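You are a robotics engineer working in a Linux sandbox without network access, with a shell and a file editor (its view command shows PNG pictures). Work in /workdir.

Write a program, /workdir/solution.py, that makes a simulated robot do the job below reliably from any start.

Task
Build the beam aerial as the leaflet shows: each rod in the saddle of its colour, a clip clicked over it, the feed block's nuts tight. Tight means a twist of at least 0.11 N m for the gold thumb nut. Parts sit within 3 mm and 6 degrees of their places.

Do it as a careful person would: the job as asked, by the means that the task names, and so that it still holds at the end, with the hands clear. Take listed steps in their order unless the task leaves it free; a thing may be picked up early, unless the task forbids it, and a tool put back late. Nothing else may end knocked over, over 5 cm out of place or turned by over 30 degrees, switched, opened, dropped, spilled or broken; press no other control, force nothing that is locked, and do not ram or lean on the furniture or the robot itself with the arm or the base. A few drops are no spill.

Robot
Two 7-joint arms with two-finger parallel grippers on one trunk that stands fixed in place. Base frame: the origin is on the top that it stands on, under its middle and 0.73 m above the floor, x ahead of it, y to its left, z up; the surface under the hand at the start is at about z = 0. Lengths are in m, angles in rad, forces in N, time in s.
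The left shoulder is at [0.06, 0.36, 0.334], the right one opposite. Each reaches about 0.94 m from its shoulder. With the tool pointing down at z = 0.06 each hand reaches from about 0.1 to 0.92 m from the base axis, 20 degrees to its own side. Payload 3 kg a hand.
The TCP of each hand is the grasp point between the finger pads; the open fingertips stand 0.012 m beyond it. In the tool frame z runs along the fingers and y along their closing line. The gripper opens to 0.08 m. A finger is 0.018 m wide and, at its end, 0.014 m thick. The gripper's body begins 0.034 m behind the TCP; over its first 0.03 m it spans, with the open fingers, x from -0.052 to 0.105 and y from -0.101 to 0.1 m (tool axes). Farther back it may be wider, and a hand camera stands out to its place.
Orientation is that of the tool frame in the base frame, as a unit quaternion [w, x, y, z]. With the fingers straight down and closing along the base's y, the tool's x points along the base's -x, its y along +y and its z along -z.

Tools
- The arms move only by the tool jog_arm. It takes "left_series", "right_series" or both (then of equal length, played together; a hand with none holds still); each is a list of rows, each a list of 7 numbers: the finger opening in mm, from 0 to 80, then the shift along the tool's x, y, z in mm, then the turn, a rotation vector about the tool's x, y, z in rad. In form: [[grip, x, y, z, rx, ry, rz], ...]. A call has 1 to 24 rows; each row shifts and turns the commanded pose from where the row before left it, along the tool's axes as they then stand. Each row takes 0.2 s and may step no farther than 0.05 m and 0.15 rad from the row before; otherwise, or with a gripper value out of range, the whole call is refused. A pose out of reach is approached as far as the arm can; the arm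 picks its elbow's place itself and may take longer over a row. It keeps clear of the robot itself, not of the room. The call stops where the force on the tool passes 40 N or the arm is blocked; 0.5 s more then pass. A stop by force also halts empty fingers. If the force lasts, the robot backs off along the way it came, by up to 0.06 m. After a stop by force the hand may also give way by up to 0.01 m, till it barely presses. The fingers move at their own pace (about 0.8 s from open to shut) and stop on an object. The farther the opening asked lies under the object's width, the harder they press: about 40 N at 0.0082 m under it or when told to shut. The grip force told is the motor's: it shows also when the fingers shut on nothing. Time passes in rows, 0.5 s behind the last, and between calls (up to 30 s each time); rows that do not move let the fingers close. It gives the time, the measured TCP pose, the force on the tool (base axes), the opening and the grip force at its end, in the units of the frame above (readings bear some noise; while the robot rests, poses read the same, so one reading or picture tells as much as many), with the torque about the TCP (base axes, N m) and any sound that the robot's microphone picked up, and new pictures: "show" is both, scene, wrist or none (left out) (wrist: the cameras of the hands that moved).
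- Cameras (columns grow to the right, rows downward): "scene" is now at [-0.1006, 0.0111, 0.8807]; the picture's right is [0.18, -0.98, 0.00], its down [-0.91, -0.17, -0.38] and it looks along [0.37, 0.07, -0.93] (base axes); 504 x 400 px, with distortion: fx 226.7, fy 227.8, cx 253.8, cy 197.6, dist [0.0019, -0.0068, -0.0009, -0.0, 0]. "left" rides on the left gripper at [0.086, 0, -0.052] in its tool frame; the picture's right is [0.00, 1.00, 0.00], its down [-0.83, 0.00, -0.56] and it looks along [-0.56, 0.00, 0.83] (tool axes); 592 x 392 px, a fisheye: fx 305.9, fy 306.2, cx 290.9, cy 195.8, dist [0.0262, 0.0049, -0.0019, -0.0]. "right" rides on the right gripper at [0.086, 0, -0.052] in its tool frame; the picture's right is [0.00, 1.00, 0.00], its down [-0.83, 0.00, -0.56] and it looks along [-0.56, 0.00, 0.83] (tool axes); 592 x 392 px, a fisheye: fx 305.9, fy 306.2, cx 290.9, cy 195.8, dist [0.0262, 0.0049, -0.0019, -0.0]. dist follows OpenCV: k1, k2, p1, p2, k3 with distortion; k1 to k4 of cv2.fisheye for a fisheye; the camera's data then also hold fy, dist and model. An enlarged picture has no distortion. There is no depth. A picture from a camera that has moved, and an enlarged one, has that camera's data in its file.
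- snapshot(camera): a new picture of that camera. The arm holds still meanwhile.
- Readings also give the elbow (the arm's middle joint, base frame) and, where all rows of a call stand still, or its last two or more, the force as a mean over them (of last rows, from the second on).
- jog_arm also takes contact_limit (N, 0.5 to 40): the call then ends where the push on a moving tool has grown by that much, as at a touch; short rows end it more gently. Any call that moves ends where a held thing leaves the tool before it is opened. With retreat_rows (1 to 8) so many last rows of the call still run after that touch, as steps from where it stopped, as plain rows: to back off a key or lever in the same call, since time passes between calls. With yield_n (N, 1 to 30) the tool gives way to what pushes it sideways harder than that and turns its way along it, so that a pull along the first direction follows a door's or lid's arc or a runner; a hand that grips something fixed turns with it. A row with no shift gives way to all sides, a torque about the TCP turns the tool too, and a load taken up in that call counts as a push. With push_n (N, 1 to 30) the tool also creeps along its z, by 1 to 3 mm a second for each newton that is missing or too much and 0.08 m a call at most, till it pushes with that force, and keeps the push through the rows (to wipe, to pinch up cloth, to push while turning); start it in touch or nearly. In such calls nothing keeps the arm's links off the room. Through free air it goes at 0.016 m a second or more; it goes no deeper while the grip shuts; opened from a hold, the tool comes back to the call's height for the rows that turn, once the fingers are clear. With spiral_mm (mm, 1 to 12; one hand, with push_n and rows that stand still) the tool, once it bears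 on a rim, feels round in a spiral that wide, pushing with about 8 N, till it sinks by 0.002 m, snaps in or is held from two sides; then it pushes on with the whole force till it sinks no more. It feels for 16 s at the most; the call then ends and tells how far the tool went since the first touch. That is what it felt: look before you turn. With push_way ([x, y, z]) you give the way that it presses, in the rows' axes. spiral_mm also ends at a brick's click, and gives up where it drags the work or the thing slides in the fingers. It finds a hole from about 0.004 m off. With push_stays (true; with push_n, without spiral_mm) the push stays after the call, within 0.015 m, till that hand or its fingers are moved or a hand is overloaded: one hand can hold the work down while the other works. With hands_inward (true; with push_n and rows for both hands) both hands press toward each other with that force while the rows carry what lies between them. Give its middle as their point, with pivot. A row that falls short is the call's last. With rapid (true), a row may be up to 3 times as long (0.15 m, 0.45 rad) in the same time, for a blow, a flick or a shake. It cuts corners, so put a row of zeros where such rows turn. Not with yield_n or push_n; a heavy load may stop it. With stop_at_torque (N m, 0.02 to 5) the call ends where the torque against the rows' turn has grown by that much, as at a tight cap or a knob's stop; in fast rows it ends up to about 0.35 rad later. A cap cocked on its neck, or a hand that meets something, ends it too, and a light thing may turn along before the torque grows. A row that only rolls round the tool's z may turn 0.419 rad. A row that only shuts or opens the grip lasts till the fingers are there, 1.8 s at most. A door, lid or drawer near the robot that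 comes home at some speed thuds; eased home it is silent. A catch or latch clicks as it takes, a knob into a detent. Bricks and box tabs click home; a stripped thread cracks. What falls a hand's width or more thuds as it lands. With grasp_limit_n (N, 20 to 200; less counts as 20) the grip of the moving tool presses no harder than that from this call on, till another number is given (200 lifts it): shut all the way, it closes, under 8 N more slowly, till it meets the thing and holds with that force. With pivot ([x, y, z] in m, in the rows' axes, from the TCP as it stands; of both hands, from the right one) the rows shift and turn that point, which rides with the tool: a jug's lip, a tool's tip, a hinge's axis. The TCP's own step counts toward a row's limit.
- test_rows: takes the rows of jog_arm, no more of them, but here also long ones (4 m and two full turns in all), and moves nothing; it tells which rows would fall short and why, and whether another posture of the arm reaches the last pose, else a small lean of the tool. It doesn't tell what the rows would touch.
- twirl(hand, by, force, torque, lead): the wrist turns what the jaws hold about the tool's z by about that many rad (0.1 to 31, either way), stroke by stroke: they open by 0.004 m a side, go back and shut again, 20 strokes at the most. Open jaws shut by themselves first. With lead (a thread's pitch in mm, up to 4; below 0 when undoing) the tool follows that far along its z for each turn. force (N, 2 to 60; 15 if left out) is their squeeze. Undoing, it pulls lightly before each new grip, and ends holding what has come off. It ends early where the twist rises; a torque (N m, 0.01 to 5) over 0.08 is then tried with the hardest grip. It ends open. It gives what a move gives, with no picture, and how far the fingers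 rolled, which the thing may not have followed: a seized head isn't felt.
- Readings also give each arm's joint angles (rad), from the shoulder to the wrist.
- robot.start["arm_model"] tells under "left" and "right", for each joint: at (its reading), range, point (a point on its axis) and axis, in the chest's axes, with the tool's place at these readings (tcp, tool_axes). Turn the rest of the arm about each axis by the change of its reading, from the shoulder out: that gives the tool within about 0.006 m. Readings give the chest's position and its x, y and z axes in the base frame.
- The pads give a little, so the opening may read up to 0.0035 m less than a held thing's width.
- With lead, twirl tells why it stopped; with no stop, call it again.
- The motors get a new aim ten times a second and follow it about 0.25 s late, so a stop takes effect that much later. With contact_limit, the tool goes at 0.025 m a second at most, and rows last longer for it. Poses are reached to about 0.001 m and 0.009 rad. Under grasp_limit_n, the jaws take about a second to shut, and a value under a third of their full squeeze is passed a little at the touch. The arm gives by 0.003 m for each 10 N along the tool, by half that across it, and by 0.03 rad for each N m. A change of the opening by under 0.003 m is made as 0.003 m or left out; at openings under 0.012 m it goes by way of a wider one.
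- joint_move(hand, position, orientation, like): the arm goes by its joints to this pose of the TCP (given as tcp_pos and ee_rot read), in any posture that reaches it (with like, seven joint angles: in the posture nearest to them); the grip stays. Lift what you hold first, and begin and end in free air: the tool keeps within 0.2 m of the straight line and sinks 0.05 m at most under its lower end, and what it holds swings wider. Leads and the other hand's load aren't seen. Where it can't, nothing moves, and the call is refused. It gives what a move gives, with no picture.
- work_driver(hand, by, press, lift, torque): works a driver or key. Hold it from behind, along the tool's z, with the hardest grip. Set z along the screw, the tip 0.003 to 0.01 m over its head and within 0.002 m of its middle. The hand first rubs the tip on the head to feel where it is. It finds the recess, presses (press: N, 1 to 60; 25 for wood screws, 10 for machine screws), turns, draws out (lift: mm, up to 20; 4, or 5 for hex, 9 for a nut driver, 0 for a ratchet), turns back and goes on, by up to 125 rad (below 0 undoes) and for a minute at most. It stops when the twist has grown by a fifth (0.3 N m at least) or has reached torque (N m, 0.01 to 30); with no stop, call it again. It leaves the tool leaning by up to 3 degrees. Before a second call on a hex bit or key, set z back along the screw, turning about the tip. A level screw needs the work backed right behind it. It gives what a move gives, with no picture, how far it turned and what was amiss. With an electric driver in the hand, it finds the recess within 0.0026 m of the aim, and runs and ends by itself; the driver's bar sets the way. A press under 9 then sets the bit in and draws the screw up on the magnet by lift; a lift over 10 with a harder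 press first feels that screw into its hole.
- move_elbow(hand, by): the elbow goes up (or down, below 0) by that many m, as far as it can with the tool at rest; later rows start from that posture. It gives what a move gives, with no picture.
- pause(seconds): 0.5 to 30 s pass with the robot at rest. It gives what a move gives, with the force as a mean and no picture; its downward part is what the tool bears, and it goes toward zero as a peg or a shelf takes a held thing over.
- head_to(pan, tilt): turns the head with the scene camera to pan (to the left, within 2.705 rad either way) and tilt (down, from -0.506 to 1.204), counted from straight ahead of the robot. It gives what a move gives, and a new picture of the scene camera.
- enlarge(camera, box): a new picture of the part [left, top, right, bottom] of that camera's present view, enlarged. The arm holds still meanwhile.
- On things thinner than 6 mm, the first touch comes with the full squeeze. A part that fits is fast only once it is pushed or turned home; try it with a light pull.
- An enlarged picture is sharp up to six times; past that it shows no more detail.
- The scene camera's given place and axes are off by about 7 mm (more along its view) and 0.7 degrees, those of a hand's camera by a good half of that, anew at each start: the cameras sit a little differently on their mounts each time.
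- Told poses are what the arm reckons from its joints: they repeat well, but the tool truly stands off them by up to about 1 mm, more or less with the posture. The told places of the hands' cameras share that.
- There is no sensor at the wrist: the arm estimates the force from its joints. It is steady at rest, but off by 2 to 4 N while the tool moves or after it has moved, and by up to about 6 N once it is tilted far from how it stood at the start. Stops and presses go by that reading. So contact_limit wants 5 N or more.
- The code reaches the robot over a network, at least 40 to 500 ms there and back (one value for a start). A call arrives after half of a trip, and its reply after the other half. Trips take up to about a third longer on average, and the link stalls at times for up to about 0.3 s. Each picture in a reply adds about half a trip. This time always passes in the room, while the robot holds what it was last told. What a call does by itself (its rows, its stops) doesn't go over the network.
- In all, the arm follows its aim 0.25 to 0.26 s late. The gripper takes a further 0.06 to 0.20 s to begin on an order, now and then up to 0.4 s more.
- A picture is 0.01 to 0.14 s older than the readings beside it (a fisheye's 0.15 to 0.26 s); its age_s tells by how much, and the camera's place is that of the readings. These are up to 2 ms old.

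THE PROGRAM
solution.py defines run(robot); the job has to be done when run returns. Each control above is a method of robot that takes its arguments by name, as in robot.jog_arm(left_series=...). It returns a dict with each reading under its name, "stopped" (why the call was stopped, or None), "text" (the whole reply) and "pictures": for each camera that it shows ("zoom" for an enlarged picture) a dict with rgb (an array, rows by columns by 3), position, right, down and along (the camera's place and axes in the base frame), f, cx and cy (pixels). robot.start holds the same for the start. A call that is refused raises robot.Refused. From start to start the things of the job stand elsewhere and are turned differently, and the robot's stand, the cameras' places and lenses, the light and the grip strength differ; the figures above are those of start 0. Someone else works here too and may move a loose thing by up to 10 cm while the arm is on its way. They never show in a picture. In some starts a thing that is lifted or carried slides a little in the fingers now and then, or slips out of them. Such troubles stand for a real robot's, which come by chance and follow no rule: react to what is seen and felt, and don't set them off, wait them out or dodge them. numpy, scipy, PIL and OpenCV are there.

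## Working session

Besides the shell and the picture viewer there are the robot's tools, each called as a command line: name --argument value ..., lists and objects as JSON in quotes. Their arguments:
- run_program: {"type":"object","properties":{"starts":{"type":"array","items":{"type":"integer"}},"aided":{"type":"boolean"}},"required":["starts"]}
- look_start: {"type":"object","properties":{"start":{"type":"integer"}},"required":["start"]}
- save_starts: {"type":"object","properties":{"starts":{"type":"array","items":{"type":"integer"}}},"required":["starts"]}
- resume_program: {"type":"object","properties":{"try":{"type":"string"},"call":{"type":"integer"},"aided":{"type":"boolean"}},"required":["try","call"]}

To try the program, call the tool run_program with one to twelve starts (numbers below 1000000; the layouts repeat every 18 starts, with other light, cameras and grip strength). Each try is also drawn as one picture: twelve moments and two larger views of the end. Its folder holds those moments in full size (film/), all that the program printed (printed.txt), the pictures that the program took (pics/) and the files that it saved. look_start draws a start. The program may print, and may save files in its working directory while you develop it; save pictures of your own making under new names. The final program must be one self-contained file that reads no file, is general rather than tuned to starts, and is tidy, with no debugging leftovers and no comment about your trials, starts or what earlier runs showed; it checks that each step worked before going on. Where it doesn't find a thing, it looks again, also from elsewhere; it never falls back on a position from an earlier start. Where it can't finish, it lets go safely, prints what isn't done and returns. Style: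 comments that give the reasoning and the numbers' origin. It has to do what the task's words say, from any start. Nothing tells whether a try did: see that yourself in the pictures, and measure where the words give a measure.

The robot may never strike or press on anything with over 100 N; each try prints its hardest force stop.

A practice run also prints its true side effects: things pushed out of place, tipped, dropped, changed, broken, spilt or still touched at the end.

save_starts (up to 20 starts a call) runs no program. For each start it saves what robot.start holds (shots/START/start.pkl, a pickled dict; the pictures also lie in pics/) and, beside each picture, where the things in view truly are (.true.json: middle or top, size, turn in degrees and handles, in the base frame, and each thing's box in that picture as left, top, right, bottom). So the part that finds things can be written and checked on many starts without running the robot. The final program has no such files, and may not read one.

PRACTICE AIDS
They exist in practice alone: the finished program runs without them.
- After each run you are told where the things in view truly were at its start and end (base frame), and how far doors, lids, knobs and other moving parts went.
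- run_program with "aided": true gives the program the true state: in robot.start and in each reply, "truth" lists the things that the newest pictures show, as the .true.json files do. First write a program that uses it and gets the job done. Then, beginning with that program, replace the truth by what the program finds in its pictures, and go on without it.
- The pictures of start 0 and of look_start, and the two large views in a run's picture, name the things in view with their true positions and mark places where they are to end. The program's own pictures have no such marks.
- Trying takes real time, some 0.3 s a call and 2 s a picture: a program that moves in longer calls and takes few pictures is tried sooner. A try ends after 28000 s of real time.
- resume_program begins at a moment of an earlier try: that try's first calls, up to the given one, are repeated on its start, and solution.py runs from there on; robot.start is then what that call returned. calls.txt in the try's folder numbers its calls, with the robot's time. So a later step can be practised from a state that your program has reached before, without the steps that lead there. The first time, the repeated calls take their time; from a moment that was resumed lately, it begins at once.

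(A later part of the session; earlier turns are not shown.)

```bash
cd /workdir; cat src/m_job.py
```

```text
# ----------------------------------------------------------------------------------------
# The job.
# ----------------------------------------------------------------------------------------

TOUCH = 6  # N; the force reading wanders by up to 4 N while the tool moves
# How high a part is held over its seat for a look: 8 mm or more over the studs or walls.
LOOK_LIFT = {"block": 0.034, "nut": 0.022, "clip": 0.024, **dict.fromkeys(COLOURS, 0.02)}
# How far over its seat a part comes to rest by itself: a nut on the thread, a clip on its catches.
FIRST_TOUCH = {"block": 0.0, "nut": 5.3 * MM, "clip": 1 * MM, **dict.fromkeys(COLOURS, 0.0)}
PITCH = 0.8  # mm; the studs are M5
TWIST = 0.16  # N m; the 0.11 asked for, and a margin for the wrist's estimate


def pose_error(kind, A, B):
    """The distance and angle between two poses of a part; a nut's turn doesn't count."""
    distance, angle = apart(A, B)
    return distance, np.arccos(min(1.0, A[:3, 2] @ B[:3, 2])) if kind == "nut" else angle


class Job:
    def __init__(self, robot):
        self.robot = robot
        chest = pose(robot.start["chest position"], np.array(robot.start["chest axes"]).T)
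        self.room = Room({hand: Chain(robot.start["arm_model"][hand], chest) for hand in HANDS})
        self.arms = [Arm(robot, hand, self.room) for hand in HANDS]
        self.arms[0].other, self.arms[1].other = self.arms[::-1]
        self.sight = Sight(robot, self.room, self.arms)
        self.failures = []  # the arm and the tool's pose, wherever one didn't get through
        self.shifted = []  # the seat and the part, whenever one was moved aside to get at another
        self.last_place = None  # where a part that goes missing was last
        self.known = 0  # how many parts were known after the latest search

    def prepare(self):
        """Gets the arms out of the way, calibrates the cameras and finds the parts."""
        self.sight.find_fixtures()
        for arm in self.arms:
            arm.choose_park()
        self.park()
        self.sight.turn_head(0, 1.2)
        self.sight.find_fixtures()
        for arm in self.arms:
            self.sight.calibrate_hand(arm)
        mean = (self.arms[0].boom + self.arms[1].boom) / 2
        self.room.boom = pose(mean[:3, 3] * [1, 1, 0], bearing(mean[:3, 0]) * UP)
        self.sight.search(self.sight.all_found)
        self.known = len(self.room.parts)

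    def park(self):
        """The arm that is farther out to its side goes first, to make way for the other."""
        for arm in sorted(self.arms, key=lambda arm: -arm.tcp[1, 3] * arm.chain.shoulder[1]):
            arm.retire()

    # Choosing the next move.

    def barred(self, arm, T):
        gaps = [apart(T, tried) for other, tried in self.failures if other is arm]
        return sum(distance < 0.012 and angle < 10 * DEG for distance, angle in gaps) >= 2

    def planner(self, part, seat=None):
        seat = seat or part.seat or next(
            seat for seat in SEATS if seat.kind == part.kind and not self.room.built(seat))
        return Planner(self.room, self.arms, self.sight.bench, self.barred, part, seat)

    def move_towards(self, seat, parts):
        """The move that gets one of the parts farthest on its way to the seat."""
        goal = self.room.boom @ seat.pose
        parts = sorted(parts, key=lambda part: (-round(part.pose[2, 2]), norm((part.pose - goal)[:3, 3])))
        planners = [self.planner(part, seat) for part in parts]
        ways = Planner.fitting_move, Planner.tipping_move, Planner.clearing_move
        return next(filter(None, (way(planner) for way, planner in itertools.product(ways, planners))), None)

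    def forget(self, near=None):
        """Strikes loose parts off the list so that they are looked for anew: all, or those within
        the hand's reach of one."""
        for part in self.room.loose():
            if near is None or norm((part.pose - near.pose)[:3, 3]) < 0.1:
                self.room.parts.remove(part)

    def find_lost(self):
        """Looks for parts that have gone missing at once, since they may lie in a hand's way."""
        if len(self.room.parts) < self.known:
            self.sight.search(lambda: len(self.room.parts) >= self.known, self.last_place)
        self.known = len(self.room.parts)

    def move_aside(self, part):
        """Moves a part to open bench, upright if that can be done in the same go. Tells whether
        there was a way to."""
        def plan():
            planner = self.planner(part)
            return planner.tipping_move() or planner.clearing_move()

        return self.attempt(plan) or self.rake_out(part)

    def rake_out(self, target):
        """Sweeps a hemmed-in part out with a rod: with a loose one if there is any, or else with
        the last that has no clip on yet. Tells whether there was a way to."""
        room = self.room
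        if aloft(target.pose) or room.leeway(target.pose[:3, 3]) > 0.08:
            return False
        unclipped = [room.built(seat.needs) for seat in SEATS[::-1] if seat.kind == "clip" and not room.built(seat)]
        rods = [part for part in room.loose() + unclipped if part and part.kind in COLOURS and part is not target]
        return any(self.attempt(lambda: self.planner(rod).raking_move(target)) for rod in rods[:4])

    def attempt(self, plan, seat=None):
        """Carries out the move that plan() gives, and tells whether there was one."""
        move = plan()
        if move:
            self.carry_out(move, plan, seat)
        return bool(move)

    def clear_the_way(self, seat):
        """Moves out one part that the growing aerial would shut in. Tells whether there was one."""
        for part in self.room.loose():
            if part.kind != seat.kind and part.tries < 2:
                part.tries += 1
                if self.planner(part).gets_shut_in() and self.move_aside(part):
                    return True
                part.tries = 2
        return False

    def advance(self, seat):
        """Makes one move for the seat's sake."""
        room = self.room
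        if not room.loose(seat.kind):
            self.sight.search(lambda: room.loose(seat.kind))
        if not room.loose(seat.kind):
            self.forget()  # It may have been taken for another part, or for a phantom.
            self.sight.phantoms.clear()
            raise Setback("the part isn't to be found", 4)
        move = self.move_towards(seat, room.loose(seat.kind))
        if move:
            return self.carry_out(move, lambda: self.move_towards(seat, [move.part]), seat)
        wanted = cKDTree(np.vstack([carry(part.pose, SKINS[part.kind]) for part in room.loose(seat.kind)]))
        others = [(wanted.query(carry(part.pose, SKINS[part.kind]))[0].min(), part)
                  for part in room.loose() if part.kind != seat.kind]
        for distance, part in sorted(others, key=lambda pair: pair[0]):
            if distance < 0.12 and (seat, part) not in self.shifted:
                self.shifted.append((seat, part))
                if self.move_aside(part):
                    return
        if any(self.rake_out(part) for part in room.loose(seat.kind)):
            return
        self.failures.clear()
        for part in room.loose(seat.kind):
            self.last_place = part.pose[:3, 3]
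            self.sight.strike_off(part)
        raise Setback("neither hand can get at the part", 3)

    # Carrying a move out.

    def carry_out(self, move, replan, seat):
        """Looks at the part from above it, plans anew from that, and moves it."""
        part = move.part
        self.last_place = part.pose[:3, 3]
        for _ in range(3):
            arm = move.arm
            print("MOVE", part.kind, arm.hand, "seat" if move.seated is not None else move.rest[:3, 3], round(move.cost, 2), part.pose[:3, 3], move.grasp.tool[:3, 2])
            try:
                arm.travel(move.joints)
                self.sight.examine(arm, part)
            except Setback:
                self.failures += [(arm, move.grasp.tool)] * (1 if arm.is_near(move.way_in[-1]) else 2)
                raise
            move = replan()
            if not move:
                raise Setback("seen from close by, the part lies too awkwardly")
            arm = move.arm
            if arm.is_near(move.way_in[-1]) and np.abs(arm.joints - move.joints).max() < 0.6:
                break
        else:
            arm.travel(move.joints)
        print("MOVE", part.kind, arm.hand, "seat" if move.seated is not None else move.rest[:3, 3], round(move.cost, 2), part.pose[:3, 3], move.grasp.tool[:3, 2])
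        self.take_hold(move)
        if part.kind == "nut" and aloft(part.pose):  # It has caught on its thread and won't lift off.
            return self.fasten(arm, seat, move.seated)
        self.lift(move)
        over_origin = arm.joints
        try:
            if move.sweep:
                self.rake(arm, move.sweep)
            arm.travel(move.next_joints)
            if move.seated is None:
                self.set_down(arm, move.way_down, move.way_off, move.rest, move.grasp.opening)
            else:
                self.lower_into_seat(arm, seat, move.seated)
                self.fasten(arm, seat, move.seated)
        except Setback:
            self.last_place = arm.tcp[:3, 3]
            if arm.load:
                self.failures.append((arm, move.way_down[0] if move.seated is None else
                                      self.room.boom @ move.seated @ inverse(move.grasp.grip)))
                arm.travel(over_origin)
                self.set_down(arm, move.way_out, move.way_in, move.grasp.gripped, move.grasp.opening)
            elif move.seated is not None and part not in self.room.parts:
                over_seat = shift(z=FIRST_TOUCH[part.kind]) @ arm.boom @ move.seated
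                if norm((arm.tcp @ arm.grip - over_seat)[:2, 3]) < 0.005:  # It may have fallen onto it.
                    self.room.parts.append(Part(part.kind, over_seat))
            raise

    def rake(self, arm, sweep):
        """Wherever the sweep ends, its target has to be looked for afterwards."""
        arm.travel(sweep.joints)
        self.room.parts.remove(sweep.target)
        self.last_place = sweep.end
        passed = [*sweep.way_in[::-1], DIP @ sweep.arc[0], *sweep.arc]
        arm.go(*passed, step=0.012, contact_limit=TOUCH + 4)
        print("raked", arm.arrived, arm.width, str(arm.stopped)[:18], len(sweep.arc), sweep.target.kind, sweep.target.pose[:3, 3], sweep.end)
        if arm.arrived:
            arm.go(*sweep.way_out, step=0.02)
            return
        self.failures += [(arm, sweep.arc[0])] * 2
        reached = np.argmin([norm((arm.tcp - T)[:3, 3]) for T in passed])
        arm.go(*passed[:max(1, reached)][::-1], step=0.012)

    def descend(self, arm, way):
        """Goes down a way: briskly while the hand is 12 mm clear of everything, and then
        feeling for a touch. Gives the distance by which it fell short."""
        way = [arm.aim, *way[::-1]]
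        steps = [T for A, B in zip(way, way[1:]) for T in between(A, B, 0.012, 0.1)]
        cloud = self.room.cloud(arm.load)

        def clear(T):
            points = carry(T, arm.outline())
            return points[:, 2].min() > 0.014 and cloud.query(points)[0].min() > 0.012 and hand_gap(
                T, max(arm.width, arm.opening), cloud.data[cloud.query_ball_point(T[:3, 3], 0.17)]) > 0.012

        brisk = len(list(itertools.takewhile(clear, steps[:-1])))
        if brisk:
            arm.go(*steps[:brisk - 1][1::2], steps[brisk - 1])
        if arm.arrived:
            arm.go(*steps[brisk:], step=0.012, contact_limit=TOUCH + 2)
        return norm((arm.tcp - steps[-1])[:3, 3])

    def withdraw(self, arm, way):
        """Goes up a way from wherever the tool is on it."""
        arm.go(*[T for T in way[1:-1] if T[2, 3] > arm.tcp[2, 3]], way[-1], step=0.02)

    def take_hold(self, move):
        arm, part, grasp = move.arm, move.part, move.grasp
        self.sight.glimpses.clear()
        arm.sounds = ""
        arm.jaws(grasp.opening)
        if self.descend(arm, move.way_in) > 3 * MM:
            # A touch means that things lie otherwise than thought; without one, it is the arm
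            # that can't get there.
            self.failures += [(arm, grasp.tool)] * (1 if arm.stopped else 2)
            if arm.stopped:
                self.forget(near=part)
            self.withdraw(arm, move.way_in)
            raise Setback("the hand didn't get down to the part")
        arm.jaws(0)
        # The pads give by up to 3.5 mm. Any hold will do just to move the part.
        exact = move.seated is not None or grasp.down is not grasp.tool
        print("grasp", part.kind, arm.width, grasp.width, (arm.tcp - grasp.tool)[:3, 3] / MM)
        if arm.width < 2 * MM or (exact and not -3.5 * MM < arm.width - grasp.width < 1.5 * MM):
            self.failures.append((arm, grasp.tool))
            arm.jaws(min(0.08, max(grasp.opening, arm.width + 4 * MM)))
            self.withdraw(arm, move.way_in)
            raise Setback("the jaws didn't shut on the part as they should")
        arm.load, arm.grip = part, inverse(arm.tcp) @ grasp.gripped
        part.held, part.seat = True, None
        arm.grip[1, 3] = grasp.grip[1, 3]  # The jaws centre the part.

    def lift(self, move):
        arm, grasp, (low, out, high) = move.arm, move.grasp, move.way_out
        if np.abs(out - low).max() > 1e-6:
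            arm.go(low, out, step=0.01, contact_limit=TOUCH + 4)
            if not arm.arrived:
                self.failures += [(arm, grasp.tool)] * 2
                self.release(arm, arm.tcp @ arm.grip, grasp.opening)
                arm.rise()
                raise Setback("the part caught on something")
        arm.go(high, step=0.02)

    def release(self, arm, T, opening):
        part, arm.load = arm.load, None
        part.held, part.pose = False, T
        arm.jaws(opening)
        return part

    def set_down(self, arm, way_down, way_off, rest, opening):
        """Lets go only once the bench is felt. The last of the way is slow, or it would knock."""
        self.descend(arm, [shift(z=3 * MM) @ way_down[0], *way_down[1:]])
        if arm.arrived:
            arm.go(shift(z=-12 * MM) @ arm.aim, step=1.2 * MM, contact_limit=TOUCH)
        print("set down", (arm.tcp - way_down[0])[:3, 3] / MM)
        if arm.arrived:
            raise Setback("there is no bench under the part")
        self.release(arm, rest, opening).tries = 2
        self.withdraw(arm, way_off)

    # Building a part in.

    def look_at_seat(self, arm, seat, *poses):
        """An enlarged picture of the seat and of its part at these poses, and the boom's pose
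        in it. Errors of the camera and the arm then cancel between the boom and the part."""
        corners = CORNERS[seat.kind].clip(-0.045, 0.045)
        deck = carry(arm.boom @ seat.pose, [(x, y, -0.012) for x in (-0.03, 0.03) for y in (-0.02, 0.02)])
        view = arm.look(np.vstack([deck] + [carry(T, 1.15 * corners) for T in poses]))
        blockers = self.room.solids()[:-2] + arm.solids() + [(SHAPES[seat.kind], poses[0])]
        T, share = fit(view, SHAPES["boom"], arm.boom, [2.5 * MM, 2.5 * MM, 0.8 * MM, 0, 0, 0.5 * DEG],
                       blockers=blockers)
        print("  boom", round(share, 2), ((T - arm.boom) @ seat.pose)[:3, 3] / MM, rotvec(inverse(arm.boom) @ T)[2] / DEG)
        return view, T if share > 0.35 else arm.boom

    def measure_grip(self, arm, view, planned):
        """Finds the held part in the picture. It may have slid or turned between the pads."""
        kind, axes, blockers = arm.load.kind, arm.tcp[:3, :3], arm.solids()
        near = [2.5 * MM, 1.5 * MM, 0.8 * MM, 1 * DEG, 3 * DEG, 1 * DEG * (kind != "nut")]
        T, share = fit(view, SHAPES[kind], arm.tcp @ arm.grip, near, axes, blockers)
        slid = arm.tcp @ arm.grip
        for spread in ([10 * MM, 1.5 * MM, 8 * MM, 0, 20 * DEG, 0], near):
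            slid, slid_share = fit(view, SHAPES[kind], slid, spread, axes, blockers)
        print("  grip", round(share, 2), (inverse(arm.tcp) @ T - arm.grip)[:3, 3] / MM, rotvec(inverse(arm.tcp) @ T @ inverse(arm.grip)) / DEG, "| slid", round(slid_share, 2), (inverse(arm.tcp) @ slid - arm.grip)[:3, 3] / MM, rotvec(inverse(arm.tcp) @ slid @ inverse(arm.grip)) / DEG)
        if slid_share > share + 0.05:
            T, share = slid, slid_share
        arm.grip = inverse(arm.tcp) @ T
        if share < 0.45 or arm.grip[:3, 2] @ planned[:3, 2] < np.cos(14 * DEG):
            raise Setback("the part sits badly in the fingers")

    def in_place(self, arm, view, part, boom):
        """Checks in the picture that a built part sits well within the 3 mm and 6 degrees that are
        allowed. If it doesn't, it has to be looked for anew."""
        kind, should = part.kind, boom @ inverse(self.room.boom) @ part.pose
        blockers = self.room.solids(part) + arm.solids()
        blockers += [(SHAPES[arm.load.kind], arm.tcp @ arm.grip)] if arm.load else []
        T, share = refit(view, kind, should, blockers)
        distance, angle = pose_error(kind, T, should)
        print("  in place", kind, round(share, 2), (inverse(should) @ T)[:3, 3] / MM, round(angle / DEG, 1))
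        if share < 0.4 or distance > 2.5 * MM or angle > 5 * DEG:
            self.room.parts.remove(part)
            raise Setback(f"the {part.seat.name} isn't in its place")

    def align(self, arm, seat, seated):
        """Holds the part over its seat and corrects that by sight. Gives the tool's pose with the
        part home."""
        goal, planned = arm.boom @ seated @ inverse(arm.grip), arm.grip
        for _ in range(4):
            arm.go(shift(z=LOOK_LIFT[seat.kind]) @ goal, step=0.012, contact_limit=TOUCH + 2)
            view, boom = self.look_at_seat(arm, seat, arm.tcp @ arm.grip)
            self.measure_grip(arm, view, planned)
            if seat.kind == "clip":
                self.in_place(arm, view, self.room.built(seat.needs), boom)
            before, goal = goal, boom @ seated @ inverse(arm.grip)
            distance, angle = apart(before, goal)
            if distance < 2.5 * MM and angle < 2.5 * DEG:
                return goal
        raise Setback("the part doesn't keep still in the fingers")

    def lower_into_seat(self, arm, seat, seated):
        """Lowers the part till it bears on its seat; if it lands on a rim, feels round for the way in."""
        for attempt in range(3):
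            goal = self.align(arm, seat, seated)
            # The tool stands a little off its aim, and keeps doing so on the way down.
            aim = pose((arm.aim - arm.tcp)[:3, 3]) @ goal
            touch = FIRST_TOUCH[seat.kind]
            arm.go(shift(z=LOOK_LIFT[seat.kind] - 2 * MM) @ aim, shift(z=touch - 4 * MM) @ aim,
                   step=2 * MM, contact_limit=TOUCH)
            height = (arm.tcp - goal)[2, 3] - touch
            print("  lowered", seat.kind, round(height / MM, 1), (arm.tcp - goal)[:2, 3] / MM)
            if height > 2 * MM and attempt:
                height = (arm.press(10, spiral_mm=3) - goal)[2, 3] - touch
                print("  spiral", round(height / MM, 1))
            if height < 2 * MM:
                return goal
            arm.go(shift(z=LOOK_LIFT[seat.kind] - height - touch) @ arm.aim, step=0.01)
        raise Setback("the part doesn't go into its seat")

    def click(self, arm):
        """Push fits take up to 30 N. This one may have snapped at the first touch already."""
        for force in (16, 23, 30):
            arm.press(force)
            if "snap" in arm.sounds.split("pop")[-1]:
                return
        raise Setback("the clip doesn't click")

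    def tighten(self, arm):
        """The thread is 5.3 mm long, which is 42 rad. Tells whether the twist was reached."""
        for _ in range(5):
            reply = arm.note(self.robot.twirl(hand=arm.hand, by=15, force=25, torque=TWIST, lead=PITCH))
            arm.aim = arm.tcp
            if "torque asked for" in reply["text"]:
                return True
        return False

    def fasten(self, arm, seat, seated):
        """Clicks or screws a part that is on its seat home, lets go, and checks it."""
        opening, fast = arm.width + PLAY, True
        if seat.kind == "clip":
            self.click(arm)
        if seat.kind == "nut":
            part, arm.load = arm.load, None
            fast = self.tighten(arm)
            arm.load = part
        part = self.release(arm, self.room.boom @ seated, opening)
        part.seat = seat
        arm.go(shift(z=0.045) @ arm.aim, step=0.015)
        view, boom = self.look_at_seat(arm, seat, arm.boom @ seated)
        self.in_place(arm, view, part, boom)
        if not fast:
            part.seat = None
            raise Setback("the nut doesn't get tight")
        print("BUILT", seat.name)

    # The whole.

    def empty_hands(self):
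        """As a last resort, sets down what a hand still holds on whatever is under it."""
        for arm in self.arms:
            if arm.load:
                arm.go(shift(z=-arm.tcp[2, 3]) @ arm.aim, step=0.012, contact_limit=TOUCH)
                self.last_place = arm.tcp[:3, 3]
                self.room.parts.remove(self.release(arm, arm.tcp @ arm.grip, min(0.08, arm.width + PLAY)))
                arm.rise()

    def build(self):
        """Works through the leaflet in its order, and goes back to a step that has come undone."""
        trouble = dict.fromkeys(SEATS, 0.0)
        while seat := next((seat for seat in SEATS if not self.room.built(seat)), None):
            if trouble[seat] > 22:
                raise Setback(f"the {seat.name} can't be built in")
            trouble[seat] += 0.25  # so that no step can go on for ever
            try:
                self.empty_hands()
                self.find_lost()
                if not self.clear_the_way(seat):
                    self.advance(seat)
            except Setback as setback:
                print(f"{seat.name}: {setback}")
                trouble[seat] += setback.weight

    def assemble(self):
        self.prepare()
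        self.build()
        self.park()
        self.sight.check_rods()


def run(robot):
    job = Job(robot)
    for stage in (job.assemble, job.empty_hands, job.park):
        try:
            stage()
        except (Setback, robot.Refused) as setback:
            print(f"Stopped: {setback}")
    undone = [seat.name for seat in SEATS if not job.room.built(seat)]
    print("Not done: " + ", ".join(undone) if undone else "The aerial is built.")
```

```bash
cd /workdir; ls runs/038_start2101; cat runs/038_start2101/printed.txt | head -20; sed -n 1,60p runs/038_start2101/out.txt | grep -v aloft | cut -c1-170
```

```text
calls.txt
film
film.png
log.pkl
out.txt
pics
printed.txt
solution.py
[32 48s] found block 0.57 [ 0.3359 -0.0207  0.007 ] [0. 0. 1.]
[32 48s] found red 0.57 [0.5377 0.3746 0.0069] [0. 0. 1.]
[32 48s] found orange 0.71 [ 0.1426 -0.1092  0.0069] [0. 0. 1.]
[32 48s] found yellow 0.67 [ 0.2182 -0.2134  0.0069] [0. 0. 1.]
[32 48s] found green 0.56 [0.5136 0.5252 0.0069] [0. 0. 1.]
[32 48s] found blue 0.7 [0.0212 0.1592 0.0069] [0. 0. 1.]
[32 48s] found purple 0.57 [0.5363 0.1548 0.0069] [0. 0. 1.]
[32 48s] found nut 0.76 [0.1646 0.2357 0.0066] [0. 0. 1.]
[32 48s] found nut 0.63 [ 0.4523 -0.0328  0.0066] [0. 0. 1.]
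[32 48s] found clip 0.73 [ 0.0378 -0.1337  0.008 ] [0. 1. 0.]
[32 48s] found clip 0.72 [0.3102 0.1796 0.008 ] [0. 1. 0.]
[32 48s] found clip 0.67 [0.3591 0.2027 0.008 ] [0. 1. 0.]
[32 48s] found clip 0.66 [0.6757 0.3769 0.008 ] [0. 1. 0.]
[32 48s] found clip 0.65 [ 0.241  -0.0998  0.008 ] [0. 1. 0.]
[32 48s] found clip 0.53 [0.4461 0.1489 0.008 ] [0. 1. 0.]
[32 48s] MOVE purple right [0.1321 0.1485 0.0069] 0.12 [0.5363 0.1548 0.0069] [-0.  0. -1.]
[34 62s] examine purple right 0.68 (array([-2.6638,  0.3464,  0.    ]), array([0., 0., 1.])) 0.82
[34 62s] MOVE purple right [0.1321 0.1485 0.0069] -0.3 [0.5336 0.1551 0.0069] [-0.  0. -1.]
[38 69s] grasp purple 0.0133 0.014 [-0.3394 -0.2486  0.1   ]
[44 79s]    . jog_arm stopped in row 5 (right hand): the force on the tool changed by as much as was asked; the commanded pose now lies on the row's line, as far along as
[44 79s] set down [ 0.2705  0.6916 -0.2   ]
[46 82s] MOVE clip right [0.302 0.318 0.008] 0.33 [0.3102 0.1796 0.008 ] [ 0. -0. -1.]
[48 91s] examine clip right 0.71 (array([-1.1423, -0.6686,  0.    ]), array([0., 1., 0.])) 0.88
[48 91s] MOVE clip right [0.302 0.318 0.008] -0.3 [0.309  0.1789 0.008 ] [ 0. -0. -1.]
[52 100s] grasp clip 0.0267 0.027 [-0.2219  0.5153  0.3   ]
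[58 114s]    . jog_arm stopped in row 6 (right hand): the force on the tool changed by as much as was asked; the commanded pose now lies on the row's line, as far along a
[58 114s] set down [0.0881 0.863  0.5   ]
[60 117s] MOVE clip left [0.6838 0.2328 0.0103] 3.08 [0.3591 0.2027 0.008 ] [ 0.4369 -0.2432 -0.866 ]
[65 127s]    REFUSED joint_move it found no way there; nothing moved
[67 129s]    REFUSED joint_move it found no way there; nothing moved
[69 130s]    REFUSED joint_move it found no way there; nothing moved
[70 130s]    REFUSED joint_move it found no way there; nothing moved
[72 131s]    REFUSED joint_move it found no way there; nothing moved
[73 131s]    REFUSED joint_move it found no way there; nothing moved
[79 142s]    REFUSED joint_move it found no way there; nothing moved
[81 143s]    REFUSED joint_move it found no way there; nothing moved
[83 145s]    REFUSED joint_move it found no way there; nothing moved
[84 145s]    REFUSED joint_move it found no way there; nothing moved
[86 146s]    REFUSED joint_move it found no way there; nothing moved
[87 146s]    REFUSED joint_move it found no way there; nothing moved
[87 146s] feed block: no way for the left arm
[87 146s] MOVE clip left [0.6626 0.254  0.008 ] 0.46 [0.3591 0.2027 0.008 ] [ 0. -0. -1.]
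[90 152s] examine clip left 0.75 (array([ 0.3286, -0.0379,  0.    ]), array([0., 1., 0.])) 0.91
[90 152s] MOVE clip left [0.6626 0.254  0.008 ] -0.07 [0.3594 0.2027 0.008 ] [ 0. -0. -1.]
[94 159s] grasp clip 0.0267 0.027 [ 0.1757  0.1907 -0.1   ]
[99 168s]    . jog_arm stopped in row 7 (left hand): the force on the tool changed by as much as was asked; the commanded pose now lies on the row's line, as far along as
[99 168s] set down [ 0.7301  0.1784 -0.    ]
[101 170s] MOVE clip left [0.6628 0.4662 0.008 ] 0.57 [ 0.241  -0.0998  0.008 ] [-0.  0. -1.]
[103 174s] examine clip left 0.64 (array([ 0.7844, -0.0337,  0.    ]), array([0., 1., 0.])) 0.89
[103 174s] MOVE clip left [0.6628 0.4662 0.008 ] 0.11 [ 0.2418 -0.0998  0.008 ] [-0.  0. -1.]
[107 180s] grasp clip 0.0198 0.0206 [ 0.3878  0.4256 -0.2   ]
[112 190s]    . jog_arm stopped in row 5 (left hand): the force on the tool changed by as much as was asked; the commanded pose now lies on the row's line, as far along a
[112 190s] set down [ 0.6751  0.6224 -0.1   ]
[114 193s] MOVE clip left [0.5991 0.4026 0.008 ] 0.87 [0.4461 0.1489 0.008 ] [-0.218   0.219  -0.9511]
[117 200s] examine clip left 0.68 (array([ 0.723 , -0.5856,  0.    ]), array([0., 1., 0.])) 0.84
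[117 200s] MOVE clip left [0.5991 0.4026 0.008 ] 0.58 [0.4468 0.1484 0.008 ] [ 0.0607  0.0625 -0.9962]
[119 202s] examine clip left 0.67 (array([-0.6724,  0.2903,  0.    ]), array([0., 1., 0.])) 0.92
[119 202s] MOVE clip left [0.5991 0.4026 0.008 ] 0.24 [0.4462 0.1487 0.008 ] [ 0.061   0.0623 -0.9962]
[123 209s] grasp clip 0.0198 0.0206 [0.3341 0.315  0.092 ]
[129 219s]    . jog_arm stopped in row 6 (left hand): the force on the tool changed by as much as was asked; the commanded pose now lies on the row's line, as far along a
```

```bash
cd /workdir; cat src/k_sight.py
```

```text
# ----------------------------------------------------------------------------------------
# Looking: the boom and the leaflet first, then the cameras' errors, then the parts.
# ----------------------------------------------------------------------------------------

SADDLES = [solid for solid in SHAPES["boom"] if solid.stuff in COLOURS and solid.reach > 0.02]
BOOM_ROOM = box((-258, 232), 30, (30, WALL), "pale")
MOSAIC_ZOOM = 4  # gives about a pixel to the mm on the bench
# Big and gaudy parts are looked for first, so that a rod's tip isn't taken for a nut, nor its
# shaft for a clip. Each has the stuff and the size of the blob that gives it away.
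MARKS = {"block": ("black", 0.03), **{colour: (colour, 0.016) for colour in COLOURS},
         "nut": ("gold", 0.016), "clip": ("steel", 0.024)}
# A find's worth is its score times the share of its outline that a fit bears out. That is 0.5
# to 0.8 for a part in plain view, about 0.25 in glaring sun, and under 0.3 for a stray blob.
SURE, DOUBTFUL = 0.33, 0.17
# The space round the aerial, in the boom's frame, in which a dropped rod can come to lean on it.
AIR = np.moveaxis(np.mgrid[-0.37:0.35:0.004, -0.15:0.15:0.004, 0:0.14:0.004], 0, -1)


def lying(kind):
    """The ways a part can lie on the bench, the likeliest first, each at all its yaws."""
    if kind == "clip":  # on its side, its legs, its back or one leg
        ways = [((90, 0), 360, 15), ((0, 0), 180, 15), ((180, 0), 180, 15), ((0, 90), 360, 15)]
    elif kind == "nut":
        ways = [((0, 0), 1, 1), ((180, 0), 1, 1), ((90, 0), 360, 20)]
    else:
        ways = [((0, 0), 180, 4)]
    return [[resting(kind, turn(z=yaw * DEG) @ turn(x * DEG, y * DEG)) for yaw in range(0, span, step)]
            for (x, y), span, step in ways]


LYING = {kind: lying(kind) for kind in MARKS}


def level_spread(length, angle):
    return [length, length, 0, 0, 0, angle]


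def tinted(survey, kind, T):
    """How far, from 0 to 1, the colours bear out a find by edges. The sun leaves a part its
    colour only on the sides, a tenth of what is seen; in shade a clip's back can look black."""
    stuff = SHAPES[kind][0].stuff
    solids = [solid for solid in SHAPES[kind] if solid.stuff == stuff]
    own, *others = survey.shares(solids, T, [stuff, *COLOURS])
    if stuff in ("steel", "black"):
        return ramp(own, 0.1, 0.25)
    return ramp(own, 0.02, 0.12) * (own > 0.8 * max(others))


def identify(survey, kind, centre, slack, favoured=None):
    """The worth and the pose of the best find of that kind near the centre, by its colours or,
    if these leave doubt, by its edges. Of two ways of lying that look alike, the favoured
    pose's wins, or else the likeliest."""
    solids, best = SHAPES[kind], (0.0, None)
    up = (LYING[kind][0][0] if favoured is None else favoured)[2, :3]
    for way in (survey.match, survey.trace):
        matches = [way(solids, poses, centre * [1, 1, 0], slack) for poses in LYING[kind]]
        for score, T in matches:
            if score < max(0.28, 0.72 * max(score for score, _ in matches)):
                continue
            angle = {"clip": 14, "nut": 14 * (abs(T[2, 2]) < 0.5)}.get(kind, 4) * DEG
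            for size in (1, 0.4):
                T, share = fit(survey.view, solids, T, level_spread(3.5 * MM * size, angle * size),
                               blockers=survey.blockers)
            if way == survey.trace:  # Edges are thin, so it is the fitted pose's score that counts.
                score = way(solids, [T], np.zeros(3), MM)[0] * tinted(survey, kind, T)
            alike = np.abs(T[2, :2] ** 2 - up[:2] ** 2).max() < 0.5 or kind == "nut"
            worth = score * share * (1.0 if alike and abs(T[2, 2] - up[2]) < 0.5 else 0.92)
            best = max(best, (worth, T), key=lambda found: found[0])
        if best[0] > 0.55:
            break
    return best


def place_boom(view, table, guess, blockers):
    """The boom's pose in the view of a camera that may be 30 mm off, and the share found."""
    turns = [turn(z=bearing(guess[:3, 0]) + a * DEG) for a in (-2, -1, 0, 1, 2)]
    T = Survey(view, table).match(SADDLES, turns, guess[:3, 3] * [1, 1, 0], 0.032, 2 * MM)[1]
    for length, angle in ((10 * MM, 1.5 * DEG), (2 * MM, 0.7 * DEG)):
        T, share = fit(view, SHAPES["boom"], T, [length] * 3 + [angle] * 3, blockers=blockers)
    return T, share


def distance_to(cells):
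    return 0.01 * cv2.distanceTransform((~cells).astype(np.uint8), cv2.DIST_L2, 3)


class Bench:
    """A map of the bench in cells of 10 mm, with the boom in its middle."""

    def __init__(self, room):
        self.room = room
        steps = np.arange(-100, 100) * 0.01
        self.cells = carry(room.boom, np.stack(np.meshgrid(steps, steps, [0]), -1)[:, :, 0])
        self.bare, self.taken, self.top = np.zeros((3, *self.cells.shape[:2]), bool)
        self.free = None  # how far round each cell a part can be set down

    def index(self, points):
        local = carry(inverse(self.room.boom), points)
        return tuple(np.rint(local[..., k] / 0.01 + 100).astype(int).clip(0, 199) for k in (1, 0))

    def shown(self, survey):
        """The cells that are near enough, and seen steeply enough, to find a part on them."""
        sight = self.cells - survey.view.eye
        return ((survey.view.f[0] / norm(sight) > 650) & (unit(sight)[..., 2] < -0.45)
                & (survey.at("seen", self.cells) > 0.99))

    def note_top(self, survey):
        """The top is the rectangle round the broad bare stretches that hang together at the boom.
        The bench's pale rim, widened to a cell, parts it from brown things beyond."""
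        maps, view = survey.maps, survey.view
        size = int(0.006 * view.f[0] / view.eye[2]) * 2 + 1
        maps["bare"] = cv2.erode(np.maximum(maps["table"], 1 - maps["seen"]), np.ones((size, size)))
        self.bare |= (self.shown(survey) & (survey.at("bare", self.cells) > 0.5)
                      & (self.room.wall_gap(self.cells) > 0))
        labels = cv2.connectedComponents((distance_to(~self.bare) > 0.025).astype(np.uint8))[1]
        rows, columns = np.nonzero(np.isin(labels, labels[70:130, 70:130]) & (labels > 0))
        self.top[rows.min() - 2:rows.max() + 3, columns.min() - 2:columns.max() + 3] = True

    def note_clutter(self, survey):
        """Takes in a survey from which all known things are hidden. Strange things are those that
        are left, if they are bigger than a part that is still to be found."""
        room = self.room
        plain = survey.at("table", self.cells) + survey.at("pale", self.cells)
        self.taken |= self.shown(survey) & (plain < 0.3)
        strange = self.taken & ~self.bare & (distance_to(~self.top) > 0.015)
        known = cKDTree(np.vstack([carry(T, SKINS[kind])[:, :2] for kind, T in room.things()]))
        strange[strange] = known.query(self.cells[strange][:, :2])[0] > 0.03
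        _, labels, stats, _ = cv2.connectedComponentsWithStats(strange.astype(np.uint8))
        strange &= stats[labels, cv2.CC_STAT_AREA] > 20
        room.clutter = np.vstack([self.cells[strange] + z * UP for z in (0.01, 0.03, 0.05, 0.07)])
        # Holes of up to 50 mm are where known parts lay. Keep well off edges and strange things.
        level = distance_to(distance_to(self.bare) > 0.026) > 0.026
        self.free = np.minimum(distance_to(~level), distance_to(strange | ~self.top) - 0.07)

    def spots(self):
        return self.cells[::3, ::3][self.free[::3, ::3] > 0.045]

    def bears(self, points):
        return self.free[self.index(points)].min() > 0.015


class Sight:
    def __init__(self, robot, room, arms):
        self.robot, self.room, self.arms = robot, room, arms
        self.scene, self.fix = robot.start["pictures"]["scene"], None
        self.table = table_colour(self.scene["rgb"])
        self.bench = None
        self.phantoms = []  # kinds and places of finds that a close look didn't bear out
        self.glimpses = collections.deque(maxlen=5)  # the latest views since a part was moved

    def turn_head(self, pan, tilt):
        self.scene = self.robot.head_to(pan=pan, tilt=tilt)["pictures"]["scene"]
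        self.table = table_colour(self.scene["rgb"])

    def survey(self, view, arm=None, without=None):
        """The survey of the head's view or the arm's, less the robot and all known things."""
        survey = Survey(view, arm.table if arm else self.table)
        links = [[column[:5 if each is arm else 7] for column in each.chain.links(each.joints)]
                 for each in self.arms]
        survey.hide([], 0, [np.concatenate(column) for column in zip(*links)])
        survey.hide([], 0 if without else 14 * MM, self.room.trunk)
        survey.hide(self.room.solids(without), 2.5 * MM)
        survey.hide(arm.solids() if arm else [], 1 * MM)
        return survey

    def find_fixtures(self):
        """Finds the boom and the leaflet in the head's picture, turning the head if need be. That
        is good to 20 mm before the camera is calibrated, which is enough to move the arms."""
        room = self.room
        for head in (None, (0, 1.2), (0.5, 1.0), (-0.5, 1.0)):
            if head:
                self.turn_head(*head)
            survey = Survey(View(self.scene, self.fix), self.table)
            score, boom = find_boom(survey)
            if score < 0.3:  # A stray blob of one colour gives a sixth.
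                continue
            room.boom = boom if self.fix is None else room.boom
            turns = [turn(z=bearing(boom[:3, 0]) + a * DEG) for a in range(-12, 13, 3)]
            T = boom @ shift(y=0.2)  # It stands somewhere behind the boom and faces it.
            for slack in (0.24, 0.03):
                score, T = survey.match(SHAPES["leaflet"], turns, T[:3, 3], slack, 6 * MM)
            if score > 0.35:
                room.leaflet = fit(survey.view, SHAPES["leaflet"], T, level_spread(0.015, 3 * DEG))[0]
                return
        raise Setback("the boom and the leaflet aren't to be seen")

    def calibrate_hand(self, arm):
        """Looks at the boom from four sides, two heights and both ends; that tells the camera's
        error on its mount from the boom's pose."""
        room, stands = self.room, []
        parked = arm.other.chain.links(arm.other.park)
        for side in range(4):
            choices = []
            for x in (-0.14, -0.05, 0.04, 0.12):
                T = downward(carry(room.boom, (x, 0, 0.13 + 0.07 * (side % 2))),
                             bearing(room.boom[:3, 0]) + side * np.pi / 2)
                found = room.gap(carry(T, hand_points(0.08)), parked).min() > 0.02 and arm.posture(T, spare=0.2)
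                if found:
                    choices.append((found[0] + (2 if side < 2 else -2) * x, found[1]))
            stands += sorted(choices, key=lambda pair: pair[0])[:1]
        seen = []
        for _, joints in sorted(stands, key=lambda pair: -pair[1][6]):
            try:
                arm.travel(joints)
            except Setback:
                continue
            along = (arm.tcp - room.boom)[:3, 3] @ room.boom[:3, 0]
            view = arm.look(carry(room.boom, [(along + x, 0, 0.05) for x in (-0.11, 0.11)]))
            arm.table = table_colour(view.rgb)
            T, share = place_boom(view, arm.table, room.boom, arm.solids())
            if share > 0.4:
                seen.append((view, T, arm.solids()))
        if len(seen) < 2:
            raise Setback(f"the {arm.hand} hand's camera doesn't see the boom")
        arm.fix, arm.boom = calibrate(*zip(*seen))

    def mosaic(self):
        """The head's view of the bench within the arms' reach, put together from enlarged tiles."""
        view = View(self.scene, self.fix)
        ground = np.array([(x, y, z) for x in np.arange(-0.06, 0.9, 0.02)
                           for y in np.arange(-0.74, 0.75, 0.02) for z in (0, 0.04)])
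        ground = ground[(self.room.wall_gap(ground) > 0) & (norm(ground) < 0.9)]
        pixels = view.project(ground).clip(0, view.size - 1)
        low, high = pixels.min(0), pixels.max(0)
        focal = MOSAIC_ZOOM * view.f[0]
        centre, size = MOSAIC_ZOOM * (view.centre - low), (MOSAIC_ZOOM * (high - low)).astype(int)
        lens = {name: self.scene[name] for name in ("position", "right", "down", "along")}
        lens.update(f=focal, cx=centre[0], cy=centre[1], rgb=np.zeros((size[1], size[0], 3), np.uint8))
        flat = (np.stack(np.meshgrid(*map(np.arange, size)), -1) - centre) / focal
        points = carry(view.told, np.dstack([flat, np.ones(size[::-1])]))
        counts = np.ceil(size / view.size[0]).astype(int)
        for index in itertools.product(*map(range, counts)):
            first, last = size * index // counts, size * np.add(index, 1) // counts
            # Tiles overlap a little, since the enlarged picture is free of the lens's distortion.
            frame = np.r_[low + first / MOSAIC_ZOOM - 4, low + last / MOSAIC_ZOOM + 4]
            frame = frame.clip(0, np.tile(view.size, 2)).astype(int).tolist()
            tile = View(self.robot.enlarge(camera="scene", box=frame)["pictures"]["zoom"])
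            part = np.s_[first[1]:last[1], first[0]:last[0]]
            lens["rgb"][part] = cv2.remap(tile.rgb, tile.project(points[part]).astype(np.float32), None,
                                          cv2.INTER_CUBIC, borderMode=cv2.BORDER_REPLICATE)
        return View(lens, self.fix)

    def overview(self):
        """Parks the arms and looks for the missing parts from the head. The first time, the
        boom, whose pose the hands have measured, calibrates the head's camera."""
        for arm in self.arms:
            arm.retire()
        self.turn_head(0, 1.2)
        view = self.mosaic()
        if self.bench is None:
            T, share = place_boom(view, self.table, self.room.boom, [])
            self.fix = calibrate([view], [T], [[]], self.room.boom)[0] if share > 0.4 else np.eye(4)
            view = View(view.picture, self.fix)
            self.bench = Bench(self.room)
        self.find_fixtures()
        return self.gather(self.survey(view))

    def missing(self, kind):
        return sum(seat.kind == kind for seat in SEATS) - sum(part.kind == kind for part in self.room.parts)

    def within_reach(self, points):
        """The robot stands at the bench's front edge, and an arm reaches 0.94 m. The leaflet's
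        pale corners would pass for clips."""
        room = self.room
        reach = np.min([norm(points - arm.chain.shoulder) for arm in self.arms], 0)
        return ((points[..., 0] > -0.03) & (reach < 0.94) & (room.wall_gap(points) > 0)
                & (capsule_gap(points, *room.trunk) > -0.01)
                & (LEAFLET_ROOM.gap(carry(inverse(room.leaflet), points + 5 * MM * UP)) > 5 * MM))

    def close_up(self, arm, kind, T, without=None):
        """The survey of an enlarged picture of a part at T, by the arm's camera or the head's."""
        corners = carry(T, CORNERS[kind])
        points = np.vstack([corners + 0.018 * way for way in np.r_[np.eye(3)[:2], -np.eye(3)[:2]]])
        view = arm.look(points) if arm else enlarged(
            self.robot, "scene", View(self.scene, self.fix), points, self.fix)
        return self.survey(view, arm, without)

    def take_finds(self, survey, arm, kind, places, slack):
        """Notes the missing parts of a kind that lie at the places. A doubtful find gets a
        second look, enlarged, which is sharper and is exposed for that spot."""
        finds = [identify(survey, kind, place, slack) for place in places]
        done, looks = [part.pose[:3, 3] for part in self.room.loose(kind)], 0
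        for worth, T in sorted(finds, key=lambda found: -found[0]):
            if worth < DOUBTFUL or not self.missing(kind):
                break
            at, seen = T[:3, 3], survey
            if not self.within_reach(at) or any(norm(other - at) < 0.016 for other in done):
                continue
            done.append(at)
            strikes = sum(other == kind and norm(place - at) < 0.012 for other, place in self.phantoms)
            need = SURE + 0.09 * min(strikes, 2)
            if looks < 4 and not (worth > need + 0.1 and survey.on_bench(SHAPES[kind], T)):
                looks, seen = looks + 1, self.close_up(arm, kind, T)
                print("doubt", kind, round(worth, 2), T[:3, 3])
                worth, T = identify(seen, kind, at, 0.012)
            if worth > need and seen.on_bench(SHAPES[kind], T) and self.within_reach(T[:3, 3]):
                print("found", kind, round(worth, 2), T[:3, 3], T[2, :3].round())
                self.room.parts.append(Part(kind, T))
                survey.hide([(SHAPES[kind], T)], 2.5 * MM)

    def find_aloft(self, kind):
        """Notes a rod or the block that has fallen onto the aerial. One view can't tell its height
        and tilt, so it takes several to place its coloured ends. Its edges then tell its roll."""
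        things = self.room.solids()
        ends = [solid for solid in SHAPES[kind] if solid.stuff in COLOURS and solid.middle[1] > 0.02][0]
        spots = coloured_spots(self.glimpses, ends.stuff, things, carry(self.room.boom, AIR))
        best = 0.0, None
        for a, b in itertools.combinations(spots, 2):
            T = lengthwise((a + b) / 2, b - a)
            if not aloft(T) or abs(norm(b - a) / 2 - ends.middle[1]) > 0.4 * ends.reach:
                continue
            views = [view for view, _ in self.glimpses if view.shows(view.project(T[:3, 3]), 10)]
            spread = [2 * MM] * 3 + [1.5 * DEG, 15 * DEG, 1.5 * DEG]
            for roll in range(-90, 90, 20) if kind == "block" else (-30, 0, 30):
                fitted, shares = T @ turn(y=roll * DEG), []
                for view in sorted(views, key=lambda view: view.scale(T[:3, 3]))[-3:]:
                    fitted, share = fit(view, SHAPES[kind], fitted, spread, T[:3, :3], things)
                    shares.append(share)
                best = max(best, (np.mean(shares), fitted), key=lambda found: found[0])
        print("aloft", kind, len(self.glimpses), len(spots), round(best[0], 2), best[1] is not None and (best[1][:3, 3], best[1][:3, 1], best[1][:3, 2]))
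        if best[0] > 0.62:  # A true find scores 0.7 or more, a false one up to 0.55.
            self.room.parts.append(Part(kind, best[1]))

    def gather(self, survey, arm=None):
        """Notes the missing parts that the survey shows: by their colours, and failing that, by
        knots of edges. Gives the cells that it shows clearly."""
        bench = self.bench
        bench.note_top(survey)
        self.glimpses.append((survey.view, survey.table))
        for kind in filter(self.missing, ("block", *COLOURS) if len(self.glimpses) > 1 else ()):
            self.find_aloft(kind)

        def on_bench(places):
            return list(places[self.within_reach(places) & bench.top[bench.index(places)]])

        for kind, (stuff, size) in MARKS.items():
            if not self.missing(kind):
                continue
            blobs = on_bench(survey.blobs(stuff, 0.01, size))
            if kind in COLOURS:  # A blob may be a rod's tip, with the hub hidden.
                blobs += [(a + b) / 2 for a, b in itertools.combinations(blobs[:6], 2)
                          if abs(norm(a - b) - (ROD_LENGTH[kind] - 14) * MM) < 0.01]
            self.take_finds(survey, arm, kind, blobs[:24], 0.4 * size)
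        for kind in filter(self.missing, MARKS):
            self.take_finds(survey, arm, kind, on_bench(survey.knots(0.008))[:24], 0.02)
        bench.note_clutter(survey)
        return distance_to(~bench.shown(survey)) > 0.02

    def all_found(self):
        return not any(self.missing(kind) for kind in MARKS)

    def best_stand(self, odds):
        """The arm, and its posture, whose camera has most of the odds in view; and those cells."""
        room, some = self.room, odds > 0.02 * odds.max()
        some[1::2] = some[:, 1::2] = False
        cells, stands = self.bench.cells[some] + 0.008 * UP, []
        walls = [([BOOM_ROOM], room.boom), (SHAPES["leaflet"], room.leaflet)]
        spots = self.bench.cells[30:135:10, 30:175:10][self.bench.top[30:135:10, 30:175:10]]
        for spot, yaw in itertools.product(spots[spots[:, 0] > 0.08], range(0, 360, 45)):
            T = downward(spot + 0.19 * UP, yaw * DEG)
            view = self.arms[0].camera_at(T)
            near = np.nonzero((norm(cells - view.eye) < 0.4) & view.shows(view.project(cells), 25))[0]
            rays = view.eye + np.linspace(0.3, 0.95, 5)[:, None, None] * (cells[near] - view.eye)
            near = near[~hidden(view.eye, cells[near], walls) & (capsule_gap(rays, *room.trunk).min(0) > 0)]
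            stands.append((odds[some][near].sum(), T, cells[near]))
        choices = []
        for gain, T, cells in sorted(stands, key=lambda stand: -stand[0]):
            if not gain or (choices and gain < 0.7 * max(choice[0] for choice in choices)):
                break
            for arm in self.arms:
                parked = arm.other.chain.links(arm.other.park)
                found = room.gap(carry(T, hand_points(0.08)), parked).min() > 0.02 and arm.posture(T, spare=0.15)
                if found and found[0] < 1.5:
                    choices.append((gain * (0.75 if arm.stands_at(arm.park) else 1), arm, found[1], cells))
        return max(choices, key=lambda choice: choice[0])[1:] if choices else None

    def comb(self, odds, views, found):
        """Looks with the hands' cameras where the odds of a find are best, till found()."""
        odds = odds * self.within_reach(self.bench.cells)
        for _ in range(views):
            stand = None if found() else self.best_stand(odds)
            if stand is None:
                return
            arm, joints, cells = stand
            odds[cKDTree(cells).query(self.bench.cells, distance_upper_bound=0.03)[0] < 1] *= 0.3
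            try:
                arm.travel(joints)
            except Setback:
                continue
            odds[self.gather(self.survey(arm.look(), arm), arm)] *= 0.05

    def search(self, found, near=None):
        """Looks for missing parts till found(): first near a place, if one is given; then from the
        head; then with the hands, above all where the head doesn't see."""
        for arm in self.arms:
            if not found() and not arm.stands_at(arm.park) and self.bench:
                arm.rise()
                self.gather(self.survey(arm.look(), arm), arm)
        if near is not None:
            self.comb(np.exp(-0.5 * (norm((self.bench.cells - near)[..., :2]) / 0.08) ** 2), 2, found)
        if not found():
            seen = self.overview()
            odds = np.exp(-0.5 * (norm(self.bench.cells - self.room.boom[:3, 3]) / 0.25) ** 2)
            self.comb(odds * np.where(seen, 0.03, 1), 14, found)

    def examine(self, arm, part):
        """Measures a loose part from close by. One that isn't there is struck off the list."""
        kind, expected = part.kind, part.pose
        survey = self.close_up(arm, kind, expected, part)
        if aloft(expected):  # About 0.7 of its outline is borne out if it is there.
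            T, share = refit(survey.view, kind, expected, survey.blockers)
            worth = share - 0.25
        else:
            # Of a part that is mostly hidden only the edges can tell. On the bench, over 0.75 of
            # its outline is borne out if it is there, and up to 0.6 by chance.
            T, share = fit(survey.view, SHAPES[kind], expected, level_spread(4 * MM, 8 * DEG),
                           blockers=survey.blockers)
            finds = (1.5 * (share - 0.47), T), identify(survey, kind, expected[:3, 3], 0.014, expected)
            worth, T = max(finds, key=lambda found: found[0])
        print("examine", part.kind, arm.hand, round(worth, 2), T is not None and ((T - part.pose)[:3, 3] / MM, T[2, :3]), round(share, 2))
        if worth < 0.8 * SURE:
            self.strike_off(part)
            raise Setback(f"the {kind} part isn't where it was seen")
        part.pose = T

    def check_rods(self):
        """A last look from the head. A knock to the aerial would show at its long rods, and one that
        isn't within the 3 mm and 6 degrees allowed no longer counts as built."""
        room = self.room
        self.turn_head(0, 1.2)
        view = self.mosaic()
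        boom = fit(view, SHAPES["boom"], room.boom, level_spread(4 * MM, DEG), blockers=room.solids()[:-2])[0]
        for rod in [part for part in room.parts if part.seat and part.kind in COLOURS]:
            should = boom @ rod.seat.pose
            T, share = fit(view, SHAPES[rod.kind], should, level_spread(4 * MM, 12 * DEG), blockers=room.solids(rod))
            distance, angle = apart(T, should)
            print("final", rod.kind, round(share, 2), (inverse(should) @ T)[:2, 3] / MM, round(angle / DEG, 1))
            if share < 0.4 or distance > 3 * MM or angle > 6 * DEG:
                rod.seat = None

    def strike_off(self, part):
        self.room.parts.remove(part)
        self.phantoms.append((part.kind, part.pose[:3, 3]))
```

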